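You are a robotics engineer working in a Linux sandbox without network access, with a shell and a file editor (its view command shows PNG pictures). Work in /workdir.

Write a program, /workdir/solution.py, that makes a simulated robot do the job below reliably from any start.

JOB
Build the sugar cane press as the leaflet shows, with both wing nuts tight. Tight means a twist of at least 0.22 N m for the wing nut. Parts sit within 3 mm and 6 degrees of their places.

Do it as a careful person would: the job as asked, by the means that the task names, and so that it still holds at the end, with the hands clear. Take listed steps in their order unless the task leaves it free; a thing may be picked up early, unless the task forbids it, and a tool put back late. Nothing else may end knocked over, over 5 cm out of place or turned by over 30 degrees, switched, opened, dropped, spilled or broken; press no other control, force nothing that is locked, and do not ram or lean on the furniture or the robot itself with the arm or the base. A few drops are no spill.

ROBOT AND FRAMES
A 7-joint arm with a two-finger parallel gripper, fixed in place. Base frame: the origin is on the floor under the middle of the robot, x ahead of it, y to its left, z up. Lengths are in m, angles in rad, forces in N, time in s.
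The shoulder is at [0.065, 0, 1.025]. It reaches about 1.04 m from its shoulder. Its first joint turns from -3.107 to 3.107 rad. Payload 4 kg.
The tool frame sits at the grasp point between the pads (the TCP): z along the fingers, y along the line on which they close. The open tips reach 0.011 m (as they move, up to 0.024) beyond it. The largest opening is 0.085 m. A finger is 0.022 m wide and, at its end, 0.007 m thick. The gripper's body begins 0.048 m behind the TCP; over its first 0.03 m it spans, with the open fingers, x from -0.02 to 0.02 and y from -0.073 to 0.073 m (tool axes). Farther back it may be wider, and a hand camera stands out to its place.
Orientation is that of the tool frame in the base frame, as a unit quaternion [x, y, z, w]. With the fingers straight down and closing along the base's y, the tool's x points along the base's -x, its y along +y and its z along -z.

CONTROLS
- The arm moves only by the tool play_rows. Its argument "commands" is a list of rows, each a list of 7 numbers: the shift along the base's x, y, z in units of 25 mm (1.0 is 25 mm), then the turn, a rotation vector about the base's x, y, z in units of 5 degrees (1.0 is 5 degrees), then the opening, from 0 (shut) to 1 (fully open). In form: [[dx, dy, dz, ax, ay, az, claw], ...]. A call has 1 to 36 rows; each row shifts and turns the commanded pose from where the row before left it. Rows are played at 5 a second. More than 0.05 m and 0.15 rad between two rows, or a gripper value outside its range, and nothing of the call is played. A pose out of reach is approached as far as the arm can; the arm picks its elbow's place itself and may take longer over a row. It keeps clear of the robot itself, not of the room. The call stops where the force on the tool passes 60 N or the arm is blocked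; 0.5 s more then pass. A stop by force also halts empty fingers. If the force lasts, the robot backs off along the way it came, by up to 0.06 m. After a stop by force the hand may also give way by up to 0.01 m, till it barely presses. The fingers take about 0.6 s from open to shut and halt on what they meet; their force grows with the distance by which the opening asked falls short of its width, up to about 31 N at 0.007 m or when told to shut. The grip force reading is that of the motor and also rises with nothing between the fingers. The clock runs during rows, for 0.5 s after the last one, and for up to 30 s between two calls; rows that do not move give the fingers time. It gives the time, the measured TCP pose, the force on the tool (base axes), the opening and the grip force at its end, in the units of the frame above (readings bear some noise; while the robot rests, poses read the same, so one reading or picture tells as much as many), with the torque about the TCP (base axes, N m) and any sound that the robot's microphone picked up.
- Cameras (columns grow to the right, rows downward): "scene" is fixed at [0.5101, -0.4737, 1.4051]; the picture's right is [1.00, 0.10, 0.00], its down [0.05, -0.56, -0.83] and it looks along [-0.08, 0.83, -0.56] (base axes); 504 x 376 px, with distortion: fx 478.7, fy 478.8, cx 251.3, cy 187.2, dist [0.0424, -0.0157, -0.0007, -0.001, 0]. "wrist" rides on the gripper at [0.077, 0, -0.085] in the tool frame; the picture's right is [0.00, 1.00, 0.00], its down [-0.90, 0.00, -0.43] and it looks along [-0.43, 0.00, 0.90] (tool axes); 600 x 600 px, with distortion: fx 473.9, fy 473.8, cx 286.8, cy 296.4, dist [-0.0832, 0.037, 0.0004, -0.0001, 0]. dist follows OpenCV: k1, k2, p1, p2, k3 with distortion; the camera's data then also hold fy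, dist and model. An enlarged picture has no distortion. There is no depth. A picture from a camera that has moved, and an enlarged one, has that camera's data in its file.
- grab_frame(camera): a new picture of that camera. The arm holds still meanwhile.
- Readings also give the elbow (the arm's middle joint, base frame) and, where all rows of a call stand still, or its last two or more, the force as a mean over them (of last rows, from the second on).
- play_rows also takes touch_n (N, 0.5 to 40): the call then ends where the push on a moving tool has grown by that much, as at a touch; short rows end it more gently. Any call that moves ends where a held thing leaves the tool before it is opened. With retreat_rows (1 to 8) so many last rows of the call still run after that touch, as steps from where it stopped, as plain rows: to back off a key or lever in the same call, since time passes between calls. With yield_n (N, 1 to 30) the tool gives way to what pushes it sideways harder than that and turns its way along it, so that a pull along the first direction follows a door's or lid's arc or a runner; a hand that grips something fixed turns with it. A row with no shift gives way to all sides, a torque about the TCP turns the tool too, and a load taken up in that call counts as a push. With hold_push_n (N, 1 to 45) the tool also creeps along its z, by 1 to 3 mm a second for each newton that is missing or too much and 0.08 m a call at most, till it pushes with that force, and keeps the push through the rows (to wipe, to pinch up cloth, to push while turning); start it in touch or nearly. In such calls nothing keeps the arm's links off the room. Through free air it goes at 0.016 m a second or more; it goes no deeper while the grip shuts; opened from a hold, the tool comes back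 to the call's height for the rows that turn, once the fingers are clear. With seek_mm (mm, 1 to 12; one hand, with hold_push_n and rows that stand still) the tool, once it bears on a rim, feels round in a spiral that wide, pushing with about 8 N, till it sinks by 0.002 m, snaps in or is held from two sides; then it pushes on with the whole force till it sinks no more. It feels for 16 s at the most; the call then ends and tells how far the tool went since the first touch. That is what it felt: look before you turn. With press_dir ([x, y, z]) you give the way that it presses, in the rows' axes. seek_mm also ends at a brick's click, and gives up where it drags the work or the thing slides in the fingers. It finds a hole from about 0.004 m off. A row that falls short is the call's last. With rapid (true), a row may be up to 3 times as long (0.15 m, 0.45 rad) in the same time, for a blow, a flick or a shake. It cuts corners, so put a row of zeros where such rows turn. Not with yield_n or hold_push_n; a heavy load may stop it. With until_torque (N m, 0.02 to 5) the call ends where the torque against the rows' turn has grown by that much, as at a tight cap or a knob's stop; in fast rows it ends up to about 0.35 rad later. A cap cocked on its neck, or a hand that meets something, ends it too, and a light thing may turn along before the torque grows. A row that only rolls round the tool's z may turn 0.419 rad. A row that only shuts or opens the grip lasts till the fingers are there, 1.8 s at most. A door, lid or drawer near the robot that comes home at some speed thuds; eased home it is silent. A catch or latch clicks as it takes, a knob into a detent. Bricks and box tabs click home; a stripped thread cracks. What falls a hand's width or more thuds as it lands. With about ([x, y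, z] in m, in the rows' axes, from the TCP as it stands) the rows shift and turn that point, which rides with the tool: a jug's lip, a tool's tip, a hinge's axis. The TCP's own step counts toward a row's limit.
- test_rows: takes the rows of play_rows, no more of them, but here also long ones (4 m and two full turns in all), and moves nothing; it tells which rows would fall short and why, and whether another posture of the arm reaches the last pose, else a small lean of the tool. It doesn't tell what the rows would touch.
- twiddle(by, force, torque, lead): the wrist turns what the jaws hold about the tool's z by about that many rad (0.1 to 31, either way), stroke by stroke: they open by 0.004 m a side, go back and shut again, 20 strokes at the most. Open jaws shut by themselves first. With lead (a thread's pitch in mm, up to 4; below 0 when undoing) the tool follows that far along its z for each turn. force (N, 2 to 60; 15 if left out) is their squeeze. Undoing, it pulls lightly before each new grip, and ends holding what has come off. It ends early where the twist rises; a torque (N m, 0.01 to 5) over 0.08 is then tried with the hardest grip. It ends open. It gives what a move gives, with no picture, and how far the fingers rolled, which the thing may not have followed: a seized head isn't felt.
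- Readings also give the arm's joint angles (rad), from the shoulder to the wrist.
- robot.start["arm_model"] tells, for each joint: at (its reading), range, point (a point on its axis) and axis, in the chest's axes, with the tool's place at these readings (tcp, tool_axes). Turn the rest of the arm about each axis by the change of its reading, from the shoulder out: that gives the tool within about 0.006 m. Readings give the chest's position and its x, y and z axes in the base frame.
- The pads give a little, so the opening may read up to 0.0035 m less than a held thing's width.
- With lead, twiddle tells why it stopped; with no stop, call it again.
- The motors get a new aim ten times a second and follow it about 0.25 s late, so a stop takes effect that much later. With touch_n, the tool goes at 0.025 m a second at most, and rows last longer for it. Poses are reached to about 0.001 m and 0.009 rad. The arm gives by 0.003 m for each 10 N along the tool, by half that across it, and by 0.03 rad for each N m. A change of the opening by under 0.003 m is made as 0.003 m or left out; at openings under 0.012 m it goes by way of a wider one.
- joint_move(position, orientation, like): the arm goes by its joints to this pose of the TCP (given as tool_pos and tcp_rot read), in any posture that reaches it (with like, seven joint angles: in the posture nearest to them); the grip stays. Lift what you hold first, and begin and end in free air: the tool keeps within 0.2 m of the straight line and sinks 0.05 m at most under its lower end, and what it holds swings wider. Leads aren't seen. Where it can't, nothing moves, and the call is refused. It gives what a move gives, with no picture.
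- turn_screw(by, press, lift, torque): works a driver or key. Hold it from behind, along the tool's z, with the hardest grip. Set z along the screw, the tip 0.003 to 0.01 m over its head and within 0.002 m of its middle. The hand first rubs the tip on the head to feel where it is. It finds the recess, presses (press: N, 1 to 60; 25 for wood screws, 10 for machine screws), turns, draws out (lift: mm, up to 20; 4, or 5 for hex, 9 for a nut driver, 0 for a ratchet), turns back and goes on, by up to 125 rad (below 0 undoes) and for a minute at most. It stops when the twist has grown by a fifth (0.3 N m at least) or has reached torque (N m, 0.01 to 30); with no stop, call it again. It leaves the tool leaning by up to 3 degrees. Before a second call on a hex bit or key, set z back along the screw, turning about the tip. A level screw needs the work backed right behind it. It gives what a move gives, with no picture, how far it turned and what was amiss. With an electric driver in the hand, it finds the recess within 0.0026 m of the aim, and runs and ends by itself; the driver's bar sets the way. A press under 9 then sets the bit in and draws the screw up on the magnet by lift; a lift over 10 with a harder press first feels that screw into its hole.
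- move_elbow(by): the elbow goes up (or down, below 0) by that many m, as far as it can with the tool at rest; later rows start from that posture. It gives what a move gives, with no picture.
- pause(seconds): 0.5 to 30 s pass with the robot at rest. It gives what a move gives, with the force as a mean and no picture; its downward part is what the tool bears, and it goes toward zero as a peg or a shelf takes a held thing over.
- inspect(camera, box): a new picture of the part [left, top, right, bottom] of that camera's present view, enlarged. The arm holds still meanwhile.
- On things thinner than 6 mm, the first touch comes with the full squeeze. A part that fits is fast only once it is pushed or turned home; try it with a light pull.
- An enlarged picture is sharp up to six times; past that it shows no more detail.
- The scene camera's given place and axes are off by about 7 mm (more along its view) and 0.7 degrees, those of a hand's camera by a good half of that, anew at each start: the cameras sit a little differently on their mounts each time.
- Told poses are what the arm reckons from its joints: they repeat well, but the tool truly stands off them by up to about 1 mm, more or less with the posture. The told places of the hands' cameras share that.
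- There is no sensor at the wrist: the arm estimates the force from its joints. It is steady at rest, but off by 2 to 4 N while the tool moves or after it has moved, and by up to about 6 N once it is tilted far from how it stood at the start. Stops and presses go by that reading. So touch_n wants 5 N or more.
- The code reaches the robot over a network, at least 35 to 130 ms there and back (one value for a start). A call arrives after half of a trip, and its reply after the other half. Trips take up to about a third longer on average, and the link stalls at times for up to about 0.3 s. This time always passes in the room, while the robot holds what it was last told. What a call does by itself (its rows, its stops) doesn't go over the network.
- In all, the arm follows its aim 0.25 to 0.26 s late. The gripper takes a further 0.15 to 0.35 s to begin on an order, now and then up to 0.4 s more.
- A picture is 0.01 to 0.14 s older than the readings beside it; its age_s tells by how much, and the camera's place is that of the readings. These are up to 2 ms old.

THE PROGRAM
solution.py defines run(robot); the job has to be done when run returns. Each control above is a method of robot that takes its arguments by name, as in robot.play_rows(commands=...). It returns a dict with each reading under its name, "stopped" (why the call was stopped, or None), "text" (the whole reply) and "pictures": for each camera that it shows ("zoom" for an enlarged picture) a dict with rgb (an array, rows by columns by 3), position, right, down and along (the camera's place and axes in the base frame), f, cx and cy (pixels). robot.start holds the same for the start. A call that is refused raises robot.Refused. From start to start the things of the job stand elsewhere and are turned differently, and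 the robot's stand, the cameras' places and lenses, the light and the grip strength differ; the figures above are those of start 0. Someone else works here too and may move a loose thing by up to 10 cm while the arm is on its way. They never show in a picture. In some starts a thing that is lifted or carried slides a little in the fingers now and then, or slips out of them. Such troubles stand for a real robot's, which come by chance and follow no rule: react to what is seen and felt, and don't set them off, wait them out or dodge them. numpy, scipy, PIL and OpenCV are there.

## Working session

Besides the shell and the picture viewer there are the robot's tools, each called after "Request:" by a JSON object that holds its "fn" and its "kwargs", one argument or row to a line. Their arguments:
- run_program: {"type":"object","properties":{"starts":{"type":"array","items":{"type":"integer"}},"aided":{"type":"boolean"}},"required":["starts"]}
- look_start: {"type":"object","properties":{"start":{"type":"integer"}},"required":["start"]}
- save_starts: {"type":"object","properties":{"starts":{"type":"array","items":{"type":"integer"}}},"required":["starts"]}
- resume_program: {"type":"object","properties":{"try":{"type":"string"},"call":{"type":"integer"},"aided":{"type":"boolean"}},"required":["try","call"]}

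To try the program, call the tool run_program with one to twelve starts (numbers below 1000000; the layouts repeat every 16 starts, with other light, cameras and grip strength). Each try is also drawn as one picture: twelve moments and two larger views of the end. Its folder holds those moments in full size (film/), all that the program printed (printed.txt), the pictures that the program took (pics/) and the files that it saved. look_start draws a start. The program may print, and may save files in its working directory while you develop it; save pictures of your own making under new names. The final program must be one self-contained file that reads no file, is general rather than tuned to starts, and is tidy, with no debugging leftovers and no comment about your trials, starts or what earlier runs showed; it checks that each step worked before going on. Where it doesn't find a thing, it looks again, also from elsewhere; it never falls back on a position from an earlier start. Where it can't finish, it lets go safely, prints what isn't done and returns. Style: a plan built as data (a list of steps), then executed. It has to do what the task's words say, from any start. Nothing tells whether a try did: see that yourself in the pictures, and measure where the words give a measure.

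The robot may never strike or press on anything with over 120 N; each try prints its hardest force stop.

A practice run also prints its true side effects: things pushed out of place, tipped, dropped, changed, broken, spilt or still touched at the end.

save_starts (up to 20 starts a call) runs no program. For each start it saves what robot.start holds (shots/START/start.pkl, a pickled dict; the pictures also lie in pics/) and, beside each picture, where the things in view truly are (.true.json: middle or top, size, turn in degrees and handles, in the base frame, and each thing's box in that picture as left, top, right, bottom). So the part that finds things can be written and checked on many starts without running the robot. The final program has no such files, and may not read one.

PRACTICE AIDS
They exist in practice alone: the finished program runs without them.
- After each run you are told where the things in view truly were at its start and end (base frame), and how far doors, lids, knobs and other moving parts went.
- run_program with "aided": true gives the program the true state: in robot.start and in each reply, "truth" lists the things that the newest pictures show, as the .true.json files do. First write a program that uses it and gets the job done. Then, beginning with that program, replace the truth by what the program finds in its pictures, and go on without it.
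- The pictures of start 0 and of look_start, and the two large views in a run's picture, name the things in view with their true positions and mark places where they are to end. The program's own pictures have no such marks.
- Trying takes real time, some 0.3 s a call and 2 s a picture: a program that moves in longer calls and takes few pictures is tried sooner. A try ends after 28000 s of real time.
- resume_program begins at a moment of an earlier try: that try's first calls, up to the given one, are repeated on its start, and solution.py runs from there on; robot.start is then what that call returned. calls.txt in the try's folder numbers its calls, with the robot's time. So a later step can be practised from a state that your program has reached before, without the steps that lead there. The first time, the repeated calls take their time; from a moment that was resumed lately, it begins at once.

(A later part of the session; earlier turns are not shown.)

```bash
cd /workdir; cat src/50_bench.py src/55_grips.py
```

```text
# ---------------------------------------------------------------- the bench, and ways across it
BOARD_THICKNESS = 0.012
SLACK = {"board": 0.6 * MM, "holders": 2 * MM, "leaflet": 8 * MM, "base": 0.5 * MM}


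class Bench:
    """What stands where on the table."""

    def __init__(self, board):
        self.board = board
        self.fixed = [board, Thing("holders", board.T)]
        self.loose, self.built, self.awkward, self.front = [], [], [], 0.25

    @property
    def top(self):
        return self.board.T[2, 3]

    @property
    def things(self):
        return self.fixed + self.built + self.loose

    def around(self, thing):
        """The things that could hide some of this one."""
        return [t for t in self.things if t is not thing and t is not self.board
                and norm(t.middle - thing.middle) < t.shape.radius + thing.shape.radius + 0.1]

    def room(self, points, need=0.0, enough=0.03):
        """How far the points keep from everything, beyond what they need; for several sets of points, one value each."""
        need = np.broadcast_to(need, points.shape[:-1])
        room = np.minimum(enough, points[..., 2] - need - (self.top - BOARD_THICKNESS) - SLACK["board"])
        low, high = points.reshape(-1, 3).min(0), points.reshape(-1, 3).max(0)
        for thing in self.things:
            if norm(thing.middle - np.clip(thing.middle, low, high)) < thing.shape.radius + need.max() + enough + 0.01:
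                extra = need + SLACK.get(thing.kind, 2 * MM if thing in self.loose else 0.5 * MM)
                own = apply(inv(thing.T), points)
                near = np.maximum(thing.shape.low - own, own - thing.shape.high).max(-1) - extra < room
                room[near] = np.minimum(room[near], thing.shape.distance(own[near]) - extra[near])
        return room.min(-1)

    def hand_room(self, T, gap, enough=0.03):
        points, need = hand_points(round(gap / MM))
        return self.room(apply(T, points), need, enough)

    @contextmanager
    def without(self, part):
        self.loose.remove(part)
        try:
            yield
        finally:
            self.loose.append(part)


def lean_and_heading(T):
    lean = swing(-UP, T[:3, 2])
    return rotvec(lean), yaw_of(lean.T @ T[:3, :3] @ DOWN)


def tool_pose(at, heading, lean=(0, 0, 0)):
    return pose(at, rot(lean) @ rz(heading) @ DOWN)


def crossing(arm, start, goal):
    """Poses from the start to the goal, turning whichever way keeps the last joint inside its range."""
    (lean0, heading0), (lean1, heading1) = lean_and_heading(start), lean_and_heading(goal)
    shift, ways = goal[:3, 3] - start[:3, 3], []
    for turn in wrap(heading1 - heading0) + np.array([0, -2, 2]) * np.pi:
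        n = int(max(norm(shift) / 0.036, np.hypot(turn, norm(lean1 - lean0)) / 0.125)) + 1
        way = [arm.within_reach(tool_pose(start[:3, 3] + s * shift, heading0 + s * turn, lean0 + s * (lean1 - lean0)))
               for s in np.linspace(0, 1, n + 1)]
        end = arm.q[6] + wrap(np.diff([arm.joints(T)[6] for T in [arm.T, *way]])).sum()
        ways.append((abs(end), way))
    return min(ways, key=lambda w: w[0])[1]


def column(arm, T, height):
    """Poses from this one straight up to that height, as far as the reach allows."""
    n = int(np.ceil((height - T[2, 3]) / 0.036))
    return [arm.within_reach(shifted(T, UP * (height - T[2, 3]) * i / n)) for i in range(1, n + 1)]


def route(arm, bench, goal, load):
    """The lowest way up, across and down to the goal that keeps the hand and its load clear."""
    start, best = arm.T, (-np.inf, None)
    points, need = hand_points(round(max(arm.gap, arm.asked_gap) / MM))
    points, need = np.r_[points[::2], load], np.r_[need[::2], np.zeros(len(load))]
    for height in max(start[2, 3], goal[2, 3]) + np.arange(0, 0.33, 0.03):
        up, down = column(arm, start, height), column(arm, goal, height)[::-1]
        way = up + crossing(arm, ([start] + up)[-1], (down + [goal])[0])[1:-1] + down
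        spare = 0.0
        for T in way:
            aside = min(norm((T - end)[:2, 3]) + 0.05 * norm(rotvec(T @ inv(end))) for end in (start, goal))
            wanted = min(0.025, 0.5 * aside - 0.004)
            spare = min(spare, bench.room(apply(T, points), need, wanted) - wanted)
        if spare > best[0]:
            best = spare, way + [goal]
        if spare >= 0:
            break
    return best[1]


# ---------------------------------------------------------------- choosing grips
class Site(NamedTuple):
    """Where the pads can pinch a part, in mm and degrees."""
    middle: tuple       # midway between the pads
    span: tuple         # from one pad to the other
    length: float       # of the lines of touch, along the part's axis
    depth: float        # how far the tips should pass the middle
    turns: tuple = ()   # at which it repeats round the axis; none for all round
    cost: float = 0.0


class Rest(NamedTuple):
    """A way in which a part lies on the board, in degrees."""
    tilt: float
    slack: float        # let go this far off it, the part still falls into it
    cost: float = 0.0
    turns: tuple = ()


# A part is fitted by its first site, with the hand along its axis.
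SITES = {
    "bush": [Site((0, 0, 15.6), (0, 30, 0), 8, 3), Site((0, 0, 5.5), (0, 20.8, 0), 9, 3, cost=0.5),
             Site((0, 9, 9.8), (0, 0, 19.6), 0, 4, cost=2)],
    "roller": [Site((0, 0, 119), (0, 9.6, 0), 17, 9, (0, 90, 180, 270)), Site((0, 0, 52), (0, 41, 0), 20, 10),
               Site((0, 0, 88), (0, 14, 0), 12, 6, cost=1)],
    "plate": [Site((0, 0, 6), (0, 68, 0), 12, 4, (0, 180)), Site((68, 0, 6), (0, 30, 0), 12, 4, (0, 180)),
              Site((0, 29, 6), (0, 0, 12), 0, 7, (0, 180), 2)],
    "nut": [Site((0, 0, 17), (37.5, 0, 0), 7, 8.5, (0, 180)), Site((0, 0, 6), (0, 16.9, 0), 10, 3, cost=1),
            Site((0, 6.6, 6), (0, 0, 11.9), 0, 4, cost=0.5), Site((0, 0, 6), (0, 16.9, 11.9), 0, 4, cost=1.5),
            Site((0, 0, 0), (16.9, 0, 0), 0, 2, (0, 180), 2)],
    "gear": [Site((0, 0, 6), (0, 48.1, 0), 12, 3.5, tuple(np.arange(16) * 22.5 + 11.25)),
             Site((0, 15, 6), (0, 0, 12), 0, 5, cost=1)],
    "bar": [Site((0, 0, 25), (0, 18, 0), 10, 4, (0, 180)), Site((26, 0, 25), (0, 0, 10), 0, 6, (0, 180)),
            Site((113, 0, 52), (21.8, 0, 0), 20, 6, (0, 180))],
}
RESTS = {
    "bush": [Rest(0, 16), Rest(70, 20, 4)],
    "roller": [Rest(0, 0), Rest(90, 0, 5)],
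    "plate": [Rest(0, 40)],
    "nut": [Rest(0, 35), Rest(90, 8, 10, (90, 270)), Rest(123, 36, 20, (90, 270))],
    "gear": [Rest(0, 40)],
    "bar": [Rest(0, 6), Rest(92, 0, 25, (90, 270))],
}
PLAYS = (6 * MM, 4.5 * MM, 3 * MM)
MOST_LEAN = 60 * DEG


class Grip(NamedTuple):
    """The tool's pose in a part's frame, the width between the pads and their play on each side when open."""
    T: np.ndarray
    width: float
    play: float = PLAYS[-1]

    @property
    def opening(self):
        return min(OPEN, self.width + 2 * self.play)


def way_out(T):
    """The direction nearest to straight up in which the open fingers slide off a part."""
    return unit(UP - T[2, 1] * T[:3, 1])


def way_from_under(T):
    """The level shift that draws the lower finger out from under a part; none unless the hand lies on its side."""
    return -unit(T[:3, 2] * [1, 1, 0]) * 0.018 * (abs(T[2, 1]) > 0.45)


def grip_room(arm, bench, part_pose, grip):
    """The room that the hand has in coming to a part, shutting on it and leaving; below zero if it can't."""
    T = part_pose @ grip.T
    room = 0.01 if arm.reaches(T) and arm.reaches(shifted(T, way_out(T) * 0.015)) else -1.0
    for rise, gap in ((0, grip.opening), (0, grip.width), (0.012, grip.opening), (0.03, grip.opening)):
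        if room >= 0:
            room = bench.hand_room(shifted(T, way_out(T) * rise), gap, room)
    return room


def spares(points, gap, play):
    """For each set of points in the tool frame: whether the hand keeps off them as it shuts by that play to that gap."""
    clear, (x, y, z) = True, np.moveaxis(points, -1, 0) / MM
    y = np.abs(y)
    for n, (x0, x1, y0, y1, z0, z1) in enumerate(hand_boxes(gap)):
        if y1 > 0:
            m = 0.8 if n < 4 else 4
            clear &= ~((x > x0 - m) & (x < x1 + m) & (y > y0) & (y < y1 + play / MM) & (z > z0 - m) & (z < z1 + m)).any(-1)
    return clear


def rests(kind, T):
    """With the tool at this pose in a part's frame: the directions that could be up in putting it down, and their costs."""
    back, closing = -T[:3, 2], T[:3, 1]
    for rest in RESTS[kind]:
        for turn in np.array(rest.turns) * DEG if rest.turns else [np.arctan2(back[1], back[0])]:
            for share in (0, 0.5, 1) if rest.slack else (0,):
                up = rz(turn) @ ry(rest.tilt * DEG) @ UP
                up = swing(up, back, share * rest.slack * DEG) @ up
                if between(up, back) < MOST_LEAN:
                    yield 3 + rest.cost + 1.5 * share ** 2 + (between(up, back) / 0.7) ** 2 + 6 * (up @ closing) ** 2, up


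class Pinch:
    """The hand, turned in one way, at a site of a part."""

    def __init__(self, arm, part, site, middle, span, R, fitting):
        self.part, self.site, self.middle, self.span, self.fitting = part, site, middle, span, fitting
        self.width, self.effort = abs(span @ R[:, 1]), np.inf
        spot = apply(part.T, middle)
        T = part.T @ pose(middle + R[:, 2] * (site.depth * MM - fingertip(self.width)), R)
        leant = arm.leaning(T, spot, 0.017)
        self.T = inv(part.T) @ leant
        if arm.reaches(leant):
            q, lean, slope = arm.joints(leant), between(leant[:3, 2], -UP), np.arcsin(abs(leant[2, 1]))
            askew, lever = between(unit(span), R[:, 1]) + 3 * between(T[:3, 2], leant[:3, 2]), norm((spot - part.middle)[:2])
            self.effort = (site.cost + (lean / 0.7) ** 2 + (slope / 0.4) ** 2 + (askew / 0.4) ** 2 + lever / 0.012
                           + 0.08 * abs(q[6] - arm.q[6]) + 0.03 * q[6] ** 2)

    def best_grip(self, arm, bench, up):
        """The best place for the pads, with its cost; up is as in rests, or None for fitting the part."""
        grid = product((0,), np.arange(-5.6, 0.1, 0.7)) if up is None else product(range(-8, 9, 2), np.arange(-5.6, 10, 0.7))
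        shifts = np.array([(aside, 0, deeper) for aside, deeper in grid]) * MM
        touches = [self.middle + self.span * side + UP * self.site.length * MM * along
                   for side in (0.5, -0.5) for along in (-0.4, 0, 0.4)]
        touches = apply(inv(self.T), touches) - shifts[:, None]
        inside = np.minimum(11 * MM - np.abs(touches[..., 0]), fingertip(self.width) - touches[..., 2])
        cover = np.clip(inside / (4 * MM), 0, 1).reshape(-1, 2, 3).mean(2).min(1)
        points, need = hand_points(round(self.width / MM), 4)
        hands, body = apply(self.T, points + shifts[:, None]), self.part.shape.points
        good, drop = cover > 0.4, np.zeros(len(shifts))
        if up is not None:
            drop = np.maximum((body @ up).min() - (hands @ up - need).min(1) + 1.5 * MM, 0)
            good &= drop < 1.5 * MM
        good[good] = spares(apply(inv(self.T), body) - shifts[good, None], self.width + 1.8 * MM, PLAYS[0])
        if good.any():
            room = bench.room(apply(self.part.T, hands[good]), need, 2 * MM)
            costs = (3 * (1 - cover) + norm(shifts, axis=1) / 0.025 + drop / (2 * MM))[good] + 0.8 * (1 - room / (2 * MM))
            for i in [i for i in np.argsort(costs) if room[i] >= 0][:4]:
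                for play in PLAYS:
                    grip = Grip(self.T @ pose(shifts[good][i]), self.width, play)
                    T = self.part.T @ grip.T
                    passed = np.array([apply(inv(shifted(T, way_out(T) * d)), self.part.points) for d in (0.008, 0.018, 0.035)])
                    if grip_room(arm, bench, self.part.T, grip) >= 0 and spares(passed, grip.opening - 3 * MM, 3 * MM).all():
                        return costs[i] + (PLAYS[0] - play) / (6 * MM), grip
        return np.inf, None


def pinches(arm, part):
    """The ways in which the hand might pinch the part as it lies."""
    up = part.T[2, :3]
    for site in SITES[part.kind]:
        turns = np.array(site.turns) * DEG if site.turns else np.arctan2(up[1], up[0]) + np.arange(0, 360, 15) * DEG
        for turn, sign in product(turns, (1, -1) if site.span[2] else (1,)):
            middle, span = rz(turn) @ site.middle * MM, rz(turn) @ site.span * sign * MM
            slope = abs(between(up, unit(span)) - np.pi / 2)
            for skew in np.arange(0, min(slope, 25 * DEG) + 4 * DEG, 8 * DEG) if site.turns or site.span[2] else (0,):
                y = swing(unit(span), unit(span - up * (up @ span)), skew) @ unit(span)
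                x = unit(np.cross(UP if abs(y[2]) < 0.5 else up, y))
                for pitch in np.arange(-180, 180, 7.5) * DEG if slope - skew < 50 * DEG else ():
                    R = np.c_[x, y, np.cross(x, y)] @ ry(pitch)
                    fitting = site is SITES[part.kind][0] and pitch == skew == 0
                    if between(R[:, 2], -up) < MOST_LEAN and (fitting or slope - skew < 18 * DEG):
                        yield Pinch(arm, part, site, middle, span, R, fitting)


def seating(arm, bench, kind, seat, grip):
    """Of the seat's alike turns, the one that suits this grip best; None if none does."""
    folds, options, best = SHAPES[kind].folds or 24, [], (np.inf, None)
    for k in range(folds):
        S = seat @ pose(R=rz(2 * np.pi * k / folds))
        q = arm.joints(S @ grip.T)
        options.append((0.1 * abs(q[6] - arm.q[6]) + 0.1 * q[6] ** 2, k, S))
    for cost, _, S in sorted(options):
        if cost < best[0] - 0.1:
            leant = arm.leaning(S @ grip.T, S[:3, 3], 0.017) @ inv(grip.T)
            room = grip_room(arm, bench, leant, grip._replace(play=PLAYS[-1]))
            if room >= 0:
                sides = apply(S @ grip.T, [[0, side * (grip.width / 2 + 0.012), 0] for side in (1, -1)])
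                best = min(best, (cost + 1 - bench.room(sides, enough=0.015) / 0.015, S), key=lambda option: option[0])
    return best[1]


def free_spots(arm, bench, near):
    """Places on the board, with what each costs: the roomy ones within easy reach first."""
    grid = np.stack(np.meshgrid(np.arange(-0.39, 0.4, 0.02), np.arange(-0.125, 0.13, 0.018), 0), -1).reshape(-1, 3)
    spots = apply(bench.board.T, grid)
    floor, funnel = (np.concatenate([np.c_[circle(r, n=16), np.full(16, z)] for r, z in rings]) for rings in
                     ([(0.02, 0.011), (0.04, 0.011)], [(0.012, 0.032), (0.02, 0.06), (0.04, 0.09), (0.05, 0.13)]))
    room = np.minimum(bench.room(spots[:, None] + funnel), 3 * bench.room(spots[:, None] + floor))
    reach = norm((spots - arm.shoulder)[:, :2], axis=1)
    cost = 2 - room / 0.015 + (np.maximum(np.abs(reach - 0.49) - 0.09, 0) / 0.06) ** 2 + 2 * norm(spots - near, axis=1)
    above = [tool_pose(spot + UP * 0.17 - 0.02 * unit((spot - arm.shoulder) * [1, 1, 0]), 0) for spot in spots]
    cost += np.minimum([norm(arm.within_reach(T) - T) / 0.005 for T in above], 5)
    cost += sum(1.5 * np.exp(-(norm((spots - place)[:, :2], axis=1) / 0.05) ** 2) for place in bench.awkward)
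    return [(cost[i], spots[i]) for i in np.argsort(cost)[:90]]


def resting(arm, bench, kind, grip, up, spots):
    """Where on the board to put down a part held by this grip, with that side up; None if there is no place."""
    body, options, grip = SHAPES[kind].points, [], grip._replace(play=PLAYS[-1])
    points, need = hand_points(round(grip.opening / MM), 4)
    rest = pose([*-(swing(up, UP) @ SHAPES[kind].middle)[:2], -(body @ up).min()], swing(up, UP))
    hand = rest @ grip.T
    points, need = np.r_[points, points + way_from_under(hand) @ hand[:3, :3]], np.r_[need, need]
    for (cost, spot), heading in product(spots, np.arange(0, 360, 20) * DEG):
        P = pose(spot, rz(heading)) @ rest
        if arm.reaches(P @ grip.T):
            q = arm.joints(P @ grip.T)
            radial, by_mast = abs(P[:2, 2] @ unit((spot - arm.shoulder)[:2])), max(q[0] - MAST[0][1], 0)
            strain = 0.1 * abs(q[6] - arm.q[6]) + 0.05 * q[6] ** 2 + 0.5 * (q[5] - 1.1) ** 2
            options.append((cost + strain + radial + 5 * by_mast, P))
    if not options:
        return None
    costs, poses = map(np.array, zip(*options))
    hands, bodies = apply_each(poses @ grip.T, points), apply_each(poses, body[::len(body) // 100])
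    for raised in (hands, bodies):
        raised[..., 2] = np.maximum(raised[..., 2], bench.top + 0.011)
    room = np.minimum(bench.room(hands, need, 0.01), bench.room(bodies, enough=0.01)) - 3 * MM
    overhang = np.maximum(bench.board.shape.low[1] + 0.03 - apply(inv(bench.board.T), bodies)[..., 1].min(1), 0)
    order = [i for i in np.argsort(costs - room / 0.004 + overhang / 0.015) if room[i] >= 0]
    return next((poses[i] for i in order[:20] if grip_room(arm, bench, shifted(poses[i], UP * 5 * MM), grip) >= 0), None)


def plan_taking(arm, bench, part, seat):
    """A grip for the part, and the side to turn up in putting it down again (None if it can go to the seat at once)."""
    ways = [(pinch.effort + cost, pinch, up) for pinch in pinches(arm, part) if pinch.effort < np.inf
            for cost, up in [*rests(part.kind, pinch.T), *[(0, None)] * int(pinch.fitting and seat is not None)]]
    queue, placeless = [(way[0], n, None) for n, way in enumerate(ways)], Counter()
    heapify(queue)
    with bench.without(part):
        while queue:
            cost, n, grip = heappop(queue)
            _, pinch, up = ways[n]
            if grip is None:
                extra, grip = pinch.best_grip(arm, bench, up)
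                if grip:
                    heappush(queue, (cost + 0.7 * extra, n, grip))
            elif up is None:
                if seating(arm, bench, part.kind, seat, grip) is not None:
                    return grip, None
            else:
                lean = tuple(np.round(4 * up @ grip.T[:3, :2]))
                if placeless[lean] < 3 and resting(arm, bench, part.kind, grip, up, free_spots(arm, bench, part.middle)) is not None:
                    return grip, up
                placeless[lean] += 1
    return None


def rough_grips(part, spot):
    """Ways to shut the fingers anyhow on a part at that spot, down to what it lies on, without swinging a long part round."""
    points, grips = part.points, []
    low = max(points[:, 2].min() + 3 * MM, points[norm((points - spot)[:, :2], axis=1) < 0.025, 2].max(initial=0) - 0.03)
    for pitch, heading in product((0, 25 * DEG), np.arange(0, 360, 15) * DEG):
        tips = pose([*spot[:2], low + 11 * MM * np.sin(pitch)], rz(heading) @ ry(-pitch) @ DOWN)
        x, y, z = apply(inv(tips), points).T
        if ((np.abs(x) < 7 * MM) & (z < -3 * MM)).any():
            y = y[np.abs(x) < 12 * MM]
            grips.append(Grip(inv(part.T) @ tips @ pose([0, y.min() + np.ptp(y) / 2, -fingertip(np.ptp(y))]), np.ptp(y)))
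    grips.sort(key=lambda grip: grip.width)
    return [grip for grip in grips if grip.width < min(0.07, grips[0].width + (0.008 if part.shape.radius > 0.04 else 1))
            and spares(apply(inv(grip.T), part.shape.points), grip.width + 3 * MM, 1.5 * MM)]


def plan_dragging(arm, bench, part):
    """For a part that is hemmed in: a rough grip, and a level shift that draws it toward more room; or None."""
    points = part.points[::3]
    on_table = points[:, 2].min() < bench.top - BOARD_THICKNESS / 2
    walls = [t for t in bench.things if t is not part and (on_table or t is not bench.board)]

    def rooms(shift):
        return [min(0.04, *(t.distance(points + share * shift).min() for t in walls)) for share in (0.3, 0.6, 1)]

    def bother(shift):
        end = part.middle + shift
        by_edge = max(0.07 - bench.front - apply(inv(bench.board.T), end)[1], 0)
        known = any(norm(end - place) < 0.025 for place in bench.awkward)
        return 2 * by_edge + 0.03 * known + 0.15 * abs(norm((end - arm.shoulder)[:2]) - 0.49) - np.mean(rooms(shift))

    shifts = [rz(angle) @ [0.05, 0, 0] for angle in np.arange(0, 360, 15) * DEG]
    shifts = sorted((shift for shift in shifts if min(rooms(shift)) > min(0, *rooms(0)) - MM), key=bother)[:6]
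    spots = sorted([part.middle, *points[::len(points) // 16]], key=lambda spot: norm((spot - part.middle)[:2]))
    with bench.without(part):
        grips = (grip for spot in spots for grip in rough_grips(part, spot) if grip_room(arm, bench, part.T, grip) >= 0)
        return next(((grip, shift) for grip in grips for shift in shifts
                     if all(grip_room(arm, bench, shifted(part.T, share * shift), grip) >= 0 for share in (0.5, 1))), None)
```

```bash
cd /workdir; cat src/60_scout.py
```

```text
# ---------------------------------------------------------------- finding things
USUAL_TABLE_HEIGHT = 0.75


def sample(image, pixels):
    """The picture's values at these pixels, zero outside it."""
    flat = np.clip(pixels, -9, 9999).astype(np.float32).reshape(-1, pixels.shape[-2], 2)
    return cv2.remap(image.astype(np.float32), flat, None, cv2.INTER_LINEAR).reshape(pixels.shape[:-1])


def straightened(picture):
    K = np.array([[picture["f"], 0, picture["cx"]], [0, picture["f"], picture["cy"]], [0, 0, 1]])
    return View(dict(picture, rgb=cv2.undistort(picture["rgb"], K, np.array(picture["dist"]))), Camera())


def find_board(views, height=USUAL_TABLE_HEIGHT):
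    """The rectangle of the board's size, within reach, that holds the most green; None if it is not the board."""
    cell, best = 0.0065, (0.0, None)
    size = np.round((SHAPES["board"].high - SHAPES["board"].low)[:2] / cell).astype(int)
    line = np.arange(-1.1, 1.1, cell)
    grid = np.stack([*np.meshgrid(line, line), np.full((len(line), len(line)), height)], -1)
    green = np.max([sample(np.isin(v.colours, (GREEN, GREENISH)), v.project(grid)) for v in views], 0)
    for yaw in np.arange(0, 180, 1.0) * DEG:
        share = cv2.blur(sample(green, ((grid @ rz(yaw).T)[..., :2] - line[0]) / cell), tuple(size.tolist()))
        share *= norm(grid[..., :2], axis=-1) < 0.72
        at = np.unravel_index(share.argmax(), share.shape)
        if share[at] > best[0]:
            best = share[at], pose(rz(yaw) @ grid[at], rz(yaw + np.pi * (grid[at][1] < 0)))
    board = fit(Thing("board", best[1]), views, (12, 8, 5), sure=RESTING) if best[0] > 0.4 else None
    return board if board and board.score > REAL else None


def find_leaflet(board, views):
    """The bright sheet that leans behind the board; None if there is none."""
    sheet = SHAPES["leaflet"].solids[0]
    rim = along_loop(sheet.loops[0], 0.035)[0]
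    inward = 0.013 * unit(sheet.loops[0].mean(0) - rim)
    rings = [apply(sheet.frame, np.c_[rim + side * inward, np.zeros(len(rim))]) for side in (1, -1)]
    places = np.stack(np.meshgrid(np.arange(-0.6, 0.6, 0.014), np.arange(0.15, 0.45, 0.012), -BOARD_THICKNESS), -1)
    places, bright, best = places.reshape(-1, 1, 3), [chroma(v.rgb)[2] for v in views], (0.12, None)
    for yaw in np.arange(-30, 31, 4) * DEG:
        marks = 0
        for view, image in zip(views, bright):
            inner, outer = (view.project(apply(board.T, places + ring @ rz(yaw).T)) for ring in rings)
            step = np.clip(sample(image, inner) - sample(image, outer), -0.2, 0.5)
            marks = marks + (step * view.shows(outer) * sample(view.colours == GREY, inner)).mean(1)
        if marks.max() > best[0]:
            best = marks.max(), board.T @ pose(places[marks.argmax(), 0], rz(yaw))
    return None if best[1] is None else fit(Thing("leaflet", best[1]), views, (16, 10), sure=RESTING)


def find_table_edge(board, views):
    """How far in front of the board's middle the table ends."""
    reach = np.arange(0.185, 0.45, 0.002)
    grid = apply(board.T, np.stack(np.meshgrid(np.linspace(-0.4, 0.4, 40), -reach, -BOARD_THICKNESS), -1)[:, :, 0])
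    wood = np.sum([sample(v.colours == WOOD, v.project(grid)).sum(1) for v in views], 0)
    return reach[np.argmax(np.r_[wood[:-1] < 0.5 * wood[:5].max(), True])]


# For each kind: its colours, the main one first, and how it may lie, as (tilts, count of yaws, spins) in degrees.
COLOURS = {"base": (RED, GREY), "plate": (RED,), "bar": (RED, WOOD), "bush": (BRASS,), "gear": (GREY,),
           "roller": (GREY, GREENISH), "nut": (GREY, GREENISH)}
STEADY_TILTS = {"bush": (0, 68, 90, 180), "roller": (0, 90), "gear": (0, 90, 180), "nut": (0, 90, 125), "bar": (0, 90)}
STANCES = {
    "base": [((0,), 60, (0,))],
    "plate": [((0,), 60, (0,)), ((20, 40, 65), 40, (0, 90, 180))],
    "bar": [((0, 93), 60, (0,)), ((45, 135, 180), 40, (0,))],
    "bush": [((0, 180), 1, (0,)), ((25, 45, 68, 90, 115, 150), 18, (0,))],
    "roller": [((0,), 1, (0, 30, 60)), ((15, 30, 45, 60, 75, 90, 105), 40, (0,))],
    "gear": [((0,), 1, (0, 6, 11, 17)), ((15, 28, 45, 65, 90), 15, (0, 7.5, 15))],
    "nut": [((0, 180), 1, range(0, 180, 12)), ((25, 50, 72, 90, 110, 130), 24, (0, 22, -22, 55, -55, 90))],
}


@lru_cache(None)
def stances(kind):
    """The rotations in which such a thing is looked for, and the height of its middle in each."""
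    shape = SHAPES[kind]
    turns = np.array([rz(2 * np.pi * k / yaws) @ rx(tilt * DEG) @ rz(spin * DEG) for tilts, yaws, spins in STANCES[kind]
                      for tilt in tilts for k in range(yaws) for spin in spins])
    return turns, ((shape.middle - shape.points) @ turns[:, 2].T).max(0)


@lru_cache(None)
def sketch(kind, side):
    """Some edges that such a thing shows to that side, measured from its middle."""
    shape = SHAPES[kind]
    eye = shape.middle + 0.4 * unit(np.array(side, float))
    p, t = shape.lines(eye)
    shown = np.flatnonzero(~shape.hides(p, eye) & (np.abs((t * unit(p - eye)).sum(1)) < 0.9))
    shown = shown[np.linspace(0, len(shown) - 1, 110).astype(int)]
    return p[shown] - shape.middle, t[shown]


def guesses(view, kind, pixel, ground, count):
    """The poses near that pixel in which the picture's edges look most like such a thing."""
    shape, window, bins = SHAPES[kind], 13, 8
    gx, gy, shrink = view.slopes(shape.radius / 20 / view.pixel_size(view.on_plane(pixel, ground + 0.02)))
    angles = np.arange(bins) * np.pi / bins
    maps = np.array([edge_strength(gx, gy, np.cos(a), np.sin(a))[0] for a in angles])
    tinted = cv2.warpAffine(np.isin(view.colours, COLOURS[kind]).astype(np.float32), np.eye(2, 3) / shrink, gx.shape[1::-1])
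    maps = (maps - 0.5 * maps.mean(0) + 0.3) * cv2.dilate(cv2.blur(tinted, (2, 2)), np.ones((3, 3)))
    pad, side = 4 * window, 2 * window + 1
    tiles = np.lib.stride_tricks.sliding_window_view(np.pad(maps, [(0, 0), (pad, pad), (pad, pad)]), (side, side), (1, 2))
    found = []
    for R, height in zip(*stances(kind)):
        middle = view.on_plane(pixel, ground + height)
        p, t = sketch(kind, tuple(np.round(5 * unit(view.eye - middle) @ R).astype(int)))
        at, normal = view.normals(middle + p @ R.T, t @ R.T)
        x, y = np.clip(np.round(at / shrink).astype(int) + pad - window, 0, np.array(tiles.shape[2:0:-1]) - 1).T
        marks = tiles[np.round(np.arctan2(normal[:, 1], normal[:, 0]) * bins / np.pi).astype(int) % bins, y, x].mean(0)
        shift = (np.array(np.unravel_index(marks.argmax(), marks.shape))[::-1] - window) * shrink
        found.append((marks.max(), pose(view.on_plane(pixel + shift, ground + height) - R @ shape.middle, R)))
    found.sort(key=lambda guess: -guess[0])
    chosen = []
    for _, T in found[:12 * count]:
        if len(chosen) < count and all(norm(rotvec(T @ inv(other))) > 20 * DEG for other in chosen):
            chosen.append(T)
    return chosen


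def filling(view, thing, others, fussy=True):
    """How well its colour fills the thing's outline and stays out of a band round it, and the share of it in sight."""
    at = view.project(thing.points)
    cell = thing.shape.radius / 24 / view.pixel_size(thing.middle)
    grid = np.stack(np.meshgrid(*[np.arange(a - 4 * cell, b + 4 * cell, cell)[:150] for a, b in zip(at.min(0), at.max(0))]), -1)
    pixels, low = grid.reshape(-1, 2), thing.middle[2] - thing.shape.radius
    own = view.covered(pixels, [thing], low).reshape(grid.shape[:2]).astype(np.uint8)
    band = cv2.dilate(own, np.ones((7, 7))) > cv2.dilate(own, np.ones((3, 3)))
    own, band, shown = own.ravel() > 0, band.ravel(), view.shows(pixels)
    blockers = [t for t in [view.hand, *others] if t is not None]
    alike = [t for t in others if COLOURS[thing.kind][0] in COLOURS.get(t.kind, ())]
    seen = own & shown & ~view.covered(pixels, blockers, thing.middle[2])
    band &= shown & ~view.covered(pixels, blockers[:1] + alike, low)
    if not seen.any():
        return 0.0, 0.0
    colour = view.colours[tuple(np.clip(pixels.astype(int)[:, ::-1], 0, np.array(view.colours.shape) - 1).T)]
    spilt = (colour[band] == COLOURS[thing.kind][0]).sum() / max(band.sum(), 1)
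    fill = min(np.isin(colour[seen], COLOURS[thing.kind]).mean(), 4 * (colour[seen] == COLOURS[thing.kind][0]).mean())
    return fill - 0.6 * fussy * spilt, seen.sum() / own.sum()


def likeness(view, thing, others=()):
    """From 0 to 1: how well the picture bears out a fitted thing, by its edges and its colour."""
    fill, shown = filling(view, thing, others)
    return thing.score * max(fill, 0.01) * min(1, shown / 0.6)


def search(views, kind, pixel, ground, others, also=()):
    """The best pose for such a thing near that pixel of the first view; its merit is 0.3 or more if it is real."""
    r = SHAPES[kind].radius / MM

    def fitted(T, reaches):
        sure = FREE if len(views) > 1 else SINGLE_VIEW if r < 80 else LEVEL if tilt_of(T) < DEG else FREE
        return fit(Thing(kind, T), views, reaches, others, sure)

    found = [fitted(T, (r / 5, r / 10)) for T in [*also, *guesses(views[0], kind, pixel, ground, 7)]]
    found = [fitted(thing.T, (min(r / 10, 4), min(r / 16, 2))) for thing in sorted(found, key=lambda thing: -thing.score)[:3]]
    for thing in found:
        steady = min(abs(tilt_of(thing.T) / DEG - tilt) for tilt in STEADY_TILTS.get(kind, (0,))) < 7
        edge_on = kind == "gear" and abs(unit(views[0].eye - thing.middle) @ thing.T[:3, 2]) < 0.12
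        thing.merit = np.mean([likeness(view, thing, others) for view in views]) * (0 if edge_on else 1 if steady else 0.8)
    return max(found, key=lambda thing: thing.merit)


def aimed(arm, point, direction, distance, heading):
    """The tool's pose from which the hand camera sees the point along about that direction."""
    level, eye = rz(heading) @ DOWN, point - distance * direction
    for _ in range(5):
        R = swing(level @ arm.mount[:3, 2], unit(point - eye)) @ level
        T = arm.within_reach(pose(eye - R @ arm.mount[:3, 3], R))
        eye = (T @ arm.mount)[:3, 3]
    return T


def vantage(arm, bench, point, direction, distance):
    """The handiest pose for looking at the point along that direction, or None."""
    direction, options = unit(np.array(direction, float)), []
    for heading in np.arange(0, 360, 20) * DEG:
        T = aimed(arm, point, direction, distance, heading)
        if arm.reaches(T):
            q, astray = arm.joints(T), norm((T @ arm.mount)[:3, 3] - point + distance * direction)
            options.append((20 * astray + 0.25 * abs(q[6] - arm.q[6]) + 0.1 * q[6] ** 2 + (q[5] - 1.1) ** 2
                            + tilt_of(T @ pose(R=DOWN)) ** 2, T))
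    options.sort(key=lambda option: option[0])
    return next((T for _, T in options if bench.hand_room(T, OPEN) > 0.02), None)


def sharpen(thing, views, others):
    """Fits the thing closely in each of the turns in which it looks nearly the same, and keeps the best."""
    r, best = thing.shape.radius / MM, []
    reaches = (10, 5, 2.5, 1.2) if r > 80 else (min(r / 10, 3), 1.2)
    for turn in np.array(LOOKALIKES.get(thing.kind, (0,))) * DEG:
        change = turned(pose(), rx(turn), UP * 25 * MM) if thing.kind == "bar" else pose(R=rz(turn))
        best.append(fit(Thing(thing.kind, thing.T @ change), views, reaches, others))
    best = max(best, key=lambda option: option.score)
    flip = pose(UP * 2 * thing.shape.middle[2], ry(np.pi)) if thing.kind in ("gear", "plate") and best.T[2, 2] < 0 else pose()
    thing.T, thing.score = best.T @ flip, best.score


REAL, SHARP, CERTAIN = 0.22, 0.32, 0.4
LOOKALIKES = {"gear": (0, 22.5, 45, 67.5), "plate": (0, 180), "roller": (0, 30, 60), "bar": range(0, 360, 15)}
BASE_FEET = 0.0052
# Where to look for parts: a point on the board and the slant of the line of sight, both in the board's axes.
STATIONS = [((-0.36, 0.03), (0, 0.2)), ((0, 0.03), (0, 0.2)), ((0.36, 0.03), (0, 0.2)), ((0.3, 0.03), (0.5, 0.1)),
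            ((0.03, 0.03), (-0.5, 0.15)), ((-0.3, 0.03), (-0.4, 0.1))]
FURTHER_STATIONS = [((x, y), (slant * side, 0.25)) for y, slant in ((-0.16, 0.55), (0.14, 0.3)) for side in (1, -1)
                    for x in (-0.48 * side, -0.22 * side, 0.05 * side, 0.32 * side)]


class Scout:
    """Keeps the bench up to date from the hand camera's pictures."""

    def __init__(self, arm):
        self.arm, self.bench, self.phantoms, self.twist = arm, None, [], 0.0

    @property
    def base(self):
        return self.bench.built[0]

    def go(self, T, load=np.zeros((0, 3))):
        """Takes the hand to a pose, by a new way wherever it falls behind; tells whether it got there.

        With the hand empty, the elbow is righted on the way whenever it has drifted aside.
        """
        arm = self.arm
        for _ in range(5):
            way = route(arm, self.bench, T, load)
            for leg in (way[i:i + 12] for i in range(0, len(way), 12)):
                if arm.follow(*leg):
                    raise Trouble("the hand was stopped on its way")
                behind, by_mast = not arm.is_at(leg[-1]), max(arm.q[0], arm.joints(T)[0]) > MAST[0][1]
                drifted = abs(arm.q[2]) > 0.35 or arm.q[2] > 0.15 and by_mast
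                if (drifted or behind) and not len(load) and self.bench.hand_room(arm.T, OPEN, 0.07) > 0.06:
                    arm.jump(arm.T)
                if behind:
                    break
            else:
                return True
        return False

    def visit(self, stations):
        """Goes to each of the stations that can be reached without winding the arm round its stand."""
        for at, slant in stations:
            board = self.bench.board.T
            T = vantage(self.arm, self.bench, apply(board, [*at, 0]), board[:3, :3] @ rz(self.twist) @ [*slant, -1], 0.47)
            if T is not None and abs(self.arm.joints(T)[0]) < MOST_SWING:
                far = abs(wrap(self.arm.joints(T)[0] - self.arm.q[0])) > 0.7 and self.arm.T[2, 3] > self.bench.top + 0.34
                if not (far and self.arm.jump(T)):
                    self.go(T)
                yield

    def find_bench(self):
        """Finds the board and the leaflet roughly, with the scene camera or else with the hand's."""
        arm = self.arm
        T = turned(arm.T, rz(min(MAST[0][0] - arm.joints(arm.T)[0], 0)), arm.shoulder)
        arm.jump(shifted(T, UP * (USUAL_TABLE_HEIGHT + 0.37 - T[2, 3])))
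        views = [straightened(arm.robot.start["pictures"]["scene"])]
        board = find_board(views)
        for azimuth in np.array([60, 20, -20, -60]) * DEG if board is None else ():
            if arm.jump(tool_pose(arm.shoulder + rz(azimuth) @ [0.45, 0, 0.2], azimuth + np.pi / 2)):
                views.append(arm.look())
                board = find_board(views[1:])
        if board is None:
            raise Trouble("the board is not in sight")
        self.bench = Bench(board)
        self.bench.fixed += filter(None, [find_leaflet(board, views)])
        return views[0]

    def circle_base(self):
        """Pictures of the base from five sides."""
        arm, middle = self.arm, self.base.middle
        azimuth = np.arctan2(*(middle - arm.shoulder)[1::-1])
        for heading, pitch, side in ((50, -20, 1), (110, 10, -1), (180, 35, 1), (250, 10, 1), (310, -20, -1)):
            R = rz(azimuth + heading * DEG) @ ry(pitch * DEG) @ DOWN
            T = arm.within_reach(pose(middle + R @ ([0, side * 0.06, 0] - apply(arm.mount, [0, 0, 0.32])), R))
            if self.bench.hand_room(T, OPEN) > 0.01:
                self.go(T)
                yield arm.look(middle, 0.15)

    def get_bearings(self):
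        """Finds the base, learns from it how the hand camera sits, and then places the board and the leaflet well."""
        scene, views, arm = self.find_bench(), [], self.arm
        for _ in self.visit(STATIONS + FURTHER_STATIONS):
            if not views:
                arm.camera.balance(arm.look())
            views.append(self.scan((RED,)))
            if self.bench.built and len(views) > 2:
                break
        else:
            raise Trouble("the base is not in sight")
        base = self.base
        round_base = list(self.circle_base())
        arm.mount = mean_pose(arm.told_mounts)
        calibrate(arm.camera, arm.mount, sight_fingers(arm.mount, views[:4]), base, round_base)
        board = find_board(views, base.T[2, 3] - BASE_FEET) or self.bench.board
        leaflet = find_leaflet(board, views + [scene])
        self.bench = Bench(board)
        self.bench.fixed += filter(None, [leaflet])
        self.bench.built, self.bench.front = [base], find_table_edge(board, views)

    def carry_press(self, T):
        change = T @ inv(self.base.T)
        for thing in self.bench.built:
            thing.T = change @ thing.T

    def track_base(self, view, held=()):
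        """Moves the press to where the picture shows it, if that is close by; tells whether it is."""
        seen = fit(Thing("base", self.base.T), [view], (4, 2, 0.8), [*held, *self.bench.around(self.base)], RESTING)
        if seen.score > 0.4:
            self.carry_press(seen.T)
        return seen.score > 0.4

    def refind_base(self, view, held=()):
        """Looks for the press farther from where it stood."""
        was = self.base.T
        found = search([view], "base", view.project(self.base.middle), was[2, 3], list(held))
        self.carry_press(pose([*found.T[:2, 3], was[2, 3]], rz(yaw_of(was) + wrap(yaw_of(found.T) - yaw_of(was), np.pi))))
        if not self.track_base(view, held):
            self.carry_press(was)

    def watch_base(self, view):
        """Checks that the press still stands where it did, if the picture has it well in sight."""
        base, others = self.base, self.bench.around(self.base)
        if view.shows(view.project(base.points)).mean() > 0.6 and filling(view, base, [])[1] > 0.5:
            seen = fit(Thing("base", base.T), [view], (4, 2), others, RESTING)
            if seen.score < 0.3 or norm(seen.middle - base.middle) > 3 * MM:
                self.refind_base(view)

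    def look_down_at(self, point):
        T = vantage(self.arm, self.bench, point, [*(0.2 * unit((point - self.arm.shoulder)[:2])), -1], 0.36)
        if T is not None:
            self.go(T)
            self.scan()

    def survey(self, wanted):
        """Looks over the table, from more places if not all the wanted kinds turn up, and next time from other sides."""
        for n, _ in enumerate(self.visit(STATIONS + FURTHER_STATIONS)):
            self.scan()
            if n > 1:
                for doubtful in [t for t in self.bench.loose if t.merit < CERTAIN]:
                    with suppress(Trouble):
                        self.study(doubtful)
                if not Counter(wanted) - Counter(t.kind for t in self.bench.loose if t.merit >= CERTAIN):
                    self.twist = 0.0
                    return
        self.twist += 100 * DEG

    def close_in(self, thing):
        """Brings the camera to where it has a clear, near view of the thing."""
        arm, options, others = self.arm, [], self.bench.around(thing)
        distance, points = 0.22 + 0.8 * thing.shape.radius, thing.points[::7]
        for azimuth in np.arange(0, 360, 45) * DEG:
            T = vantage(arm, self.bench, thing.middle, rz(azimuth) @ [0.45, 0, -1], distance)
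            if T is not None:
                eye = (T @ arm.mount)[:3, 3]
                hidden = np.any([np.zeros(len(points))] + [t.hides(points, eye) for t in others], 0).mean()
                astray, q7 = abs(norm(eye - thing.middle) - distance), arm.joints(T)[6]
                options.append((5 * hidden + 10 * astray + 0.1 * abs(q7 - arm.q[6]) + tilt_of(T @ pose(R=DOWN)), azimuth, T))
        if not options:
            raise Trouble(f"there is no way to look at the {thing.kind}")
        self.go(min(options)[2])

    def look_closely(self, thing):
        """Enlarged pictures of the thing from either side of where the hand is."""
        arm, start, views = self.arm, self.arm.T, []
        for side in (-1, 1):
            shifts = (arm.within_reach(shifted(start, start[:3, 1] * side * d)) for d in (0.075, 0.05, 0.025))
            self.go(next((T for T in shifts if self.bench.hand_room(T, OPEN) > 0.015), start))
            views.append(arm.look(thing.middle, 1.3 * thing.shape.radius + 0.008))
        return views

    def study(self, part):
        """Finds out exactly how a loose part lies; returns it, or what has been found in its place."""
        bench, middle, kind = self.bench, part.middle, part.kind
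        self.close_in(part)
        self.scan()
        part = min((t for t in bench.loose if t.kind == kind), key=lambda t: norm(t.middle - middle), default=None)
        if part is None or norm(part.middle - middle) > max(0.03, part.shape.radius / 2):
            raise Trouble(f"the {kind} is not where it was seen")
        views, others = self.look_closely(part), bench.around(part)
        found = search(views, kind, views[0].project(part.middle), part.points[:, 2].min(), others, [part.T])
        sharpen(found, views, others)
        vouched = found.merit > 0.8 * REAL or part.merit >= CERTAIN
        if found.score < SHARP * (1 if vouched else 1.45):
            bench.loose.remove(part)
            self.phantoms.append(middle)
            raise Trouble(f"what looked like a {kind} is none")
        part.T, part.score, part.merit = found.T, found.score, max(found.merit, CERTAIN)
        self.settle(part, part.middle + UP, 2.5 * MM)
        return part

    def ground_at(self, view, pixel):
        """The height of whatever fixed or built thing lies behind this pixel."""
        ray = view.on_plane(pixel, self.bench.top + np.arange(40, -1, -1)[:, None] * 0.004)
        hit = np.min([t.distance(ray) for t in [self.bench.board] + self.bench.built], 0) < 2 * MM
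        return ray[hit.argmax(), 2] if hit.any() else self.bench.top - BOARD_THICKNESS

    def settle(self, thing, eye, most):
        """Slides a thing along the line from the eye till it rests on the board or table, if it is that near to it."""
        points = thing.points
        on_board = self.bench.board.distance(points * [1, 1, 0] + UP * self.bench.board.middle[2]) < -0.5 * MM
        above = (points[:, 2] - self.bench.top + BOARD_THICKNESS * ~on_board).min()
        if -BOARD_THICKNESS - 2 * MM < above < most and thing.shape.radius < 0.08:
            ray = thing.middle - eye
            thing.T = shifted(thing.T, -ray * above / ray[2])

    def unexplained(self, view, colour):
        """Where on the table the picture, at half its size, has that colour and no known thing to account for it."""
        colours, bench = view.colours[::2, ::2], self.bench
        pixels = 2 * np.stack(np.meshgrid(*map(np.arange, colours.shape[::-1])), -1)
        table = bench.top - BOARD_THICKNESS
        x, y, _ = np.moveaxis(apply(inv(bench.board.T), view.on_plane(pixels, table)), -1, 0)
        mask = (colours == colour) & (np.abs(x) < 0.75) & (y < 0.5) & (y > (4 if colour == GREY else -40) * MM - bench.front)
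        if colour == GREY:
            top = cv2.morphologyEx(np.isin(colours, (GREEN, WOOD)).astype(np.uint8), cv2.MORPH_OPEN, np.ones((5, 5)))
            if top.any():
                cv2.fillConvexPoly(top, cv2.convexHull(cv2.findNonZero(top)), 1)
            mask &= cv2.erode(top, np.ones((3, 3))) > 0
        left = mask.astype(np.uint8)
        for things, margin in (([t for t in bench.things if colour in COLOURS.get(t.kind, ())], 3),
                               ([view.hand] + [t for t in bench.fixed if t.kind == "leaflet"], 11)):
            known = np.zeros(mask.shape, np.uint8)
            known[mask] = view.covered(pixels[mask], things, table - MM)
            left[cv2.dilate(known, np.ones((margin, margin))) > 0] = 0
        return left

    def identify(self, view, pixel, kinds):
        """The thing of one of these kinds that lies at this pixel, or None."""
        ground, found = self.ground_at(view, pixel), []
        for kind in kinds:
            radius = SHAPES[kind].radius
            at = view.on_plane(pixel, ground + min(radius / 2, 0.03))
            close = view if radius > 0.08 else self.arm.look(at, 1.7 * radius)
            others = [t for t in self.bench.things if t is not self.bench.board and norm(t.middle - at) < t.shape.radius + 0.1]
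            thing = search([close], kind, close.project(at), ground, others)
            self.settle(thing, close.eye, BOARD_THICKNESS + 2 * MM)
            twins = [t for t in others if t.kind in COLOURS
                     and (t.distance(thing.points).min() < -4 * MM or norm(t.middle - thing.middle) < 0.015)]
            doubted = any(norm(thing.middle - place) < 0.02 for place in self.phantoms)
            if thing.merit > (CERTAIN if doubted else REAL) and not twins:
                found.append(thing)
                if thing.merit > 2 * REAL:
                    break
        return max(found, key=lambda thing: thing.merit, default=None)

    def kinds_for(self, colour, area):
        """What a patch of that colour and area (mm^2) could be, the likeliest first."""
        if colour == RED:
            known = {t.kind for t in self.bench.things}
            kinds = ("base", "plate") if area > 12000 else ("plate", "bar", "base") if area > 5000 else ("bar", "plate")
            return [kind for kind in kinds if kind not in known and area > 1200]
        if colour == BRASS:
            return ["bush"] if area > 120 else []
        return ["gear", "roller"] if area > 1100 else ["nut", "gear", "roller"] if area > 500 else ["nut"] * int(area > 60)

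    def still_there(self, thing):
        view, others = self.arm.look(thing.middle, 1.7 * thing.shape.radius), self.bench.around(thing)
        seen = fit(Thing(thing.kind, thing.T), [view], (4, 2), others, STEADY)
        plain = seen.score * filling(view, seen, others)[0] > 0.7 * REAL or thing.merit >= CERTAIN and seen.score > 0.25
        return plain and norm(seen.middle - thing.middle) < 5 * MM

    def scan(self, colours=(RED, BRASS, GREY)):
        """Forgets loose things that are no longer where they were, and adds those that are new in sight."""
        view, bench = self.arm.look(), self.bench
        if bench.built and len(colours) > 1:
            self.watch_base(view)
        for thing in list(bench.loose):
            if view.shows(view.project(thing.middle)):
                fill, shown = filling(view, thing, bench.around(thing), thing.merit < CERTAIN)
                if shown > (0.7 if thing.merit >= CERTAIN else 0.5) and fill < 0.6 and not self.still_there(thing):
                    bench.loose.remove(thing)
        for colour in colours:
            tried, mask = np.zeros(view.colours[::2, ::2].shape, np.uint8), self.unexplained(view, colour)
            for _ in range(25):
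                blobs = cv2.morphologyEx(mask * (1 - tried), cv2.MORPH_OPEN, np.ones((2, 2)))
                blobs = cv2.morphologyEx(blobs, cv2.MORPH_CLOSE, np.ones((3, 3)))
                count, labels, stats, middles = cv2.connectedComponentsWithStats(blobs)
                if count == 1:
                    break
                k = 1 + stats[1:, 4].argmax()
                cell = 2 * view.pixel_size(view.on_plane(2 * middles[k], bench.top)) / MM
                spots = np.argwhere(labels == k)[:, ::-1]
                span = {RED: 150, BRASS: 18, GREY: 35}[colour] / cell
                for _ in range(6):
                    centre = spots[norm(spots - middles[k], axis=1).argmin()]
                    middles[k] = spots[norm(spots - centre, axis=1) < span].mean(0)
                kinds = self.kinds_for(colour, stats[k, 4] * cell ** 2)
                thing = self.identify(view, 2 * middles[k], kinds)
                if thing:
                    (bench.built if thing.kind == "base" else bench.loose).append(thing)
                    mask = self.unexplained(view, colour)
                else:
                    tried[tuple(spots[norm(spots - middles[k], axis=1) < 1.3 * span].T[::-1])] = 1
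        return view
```

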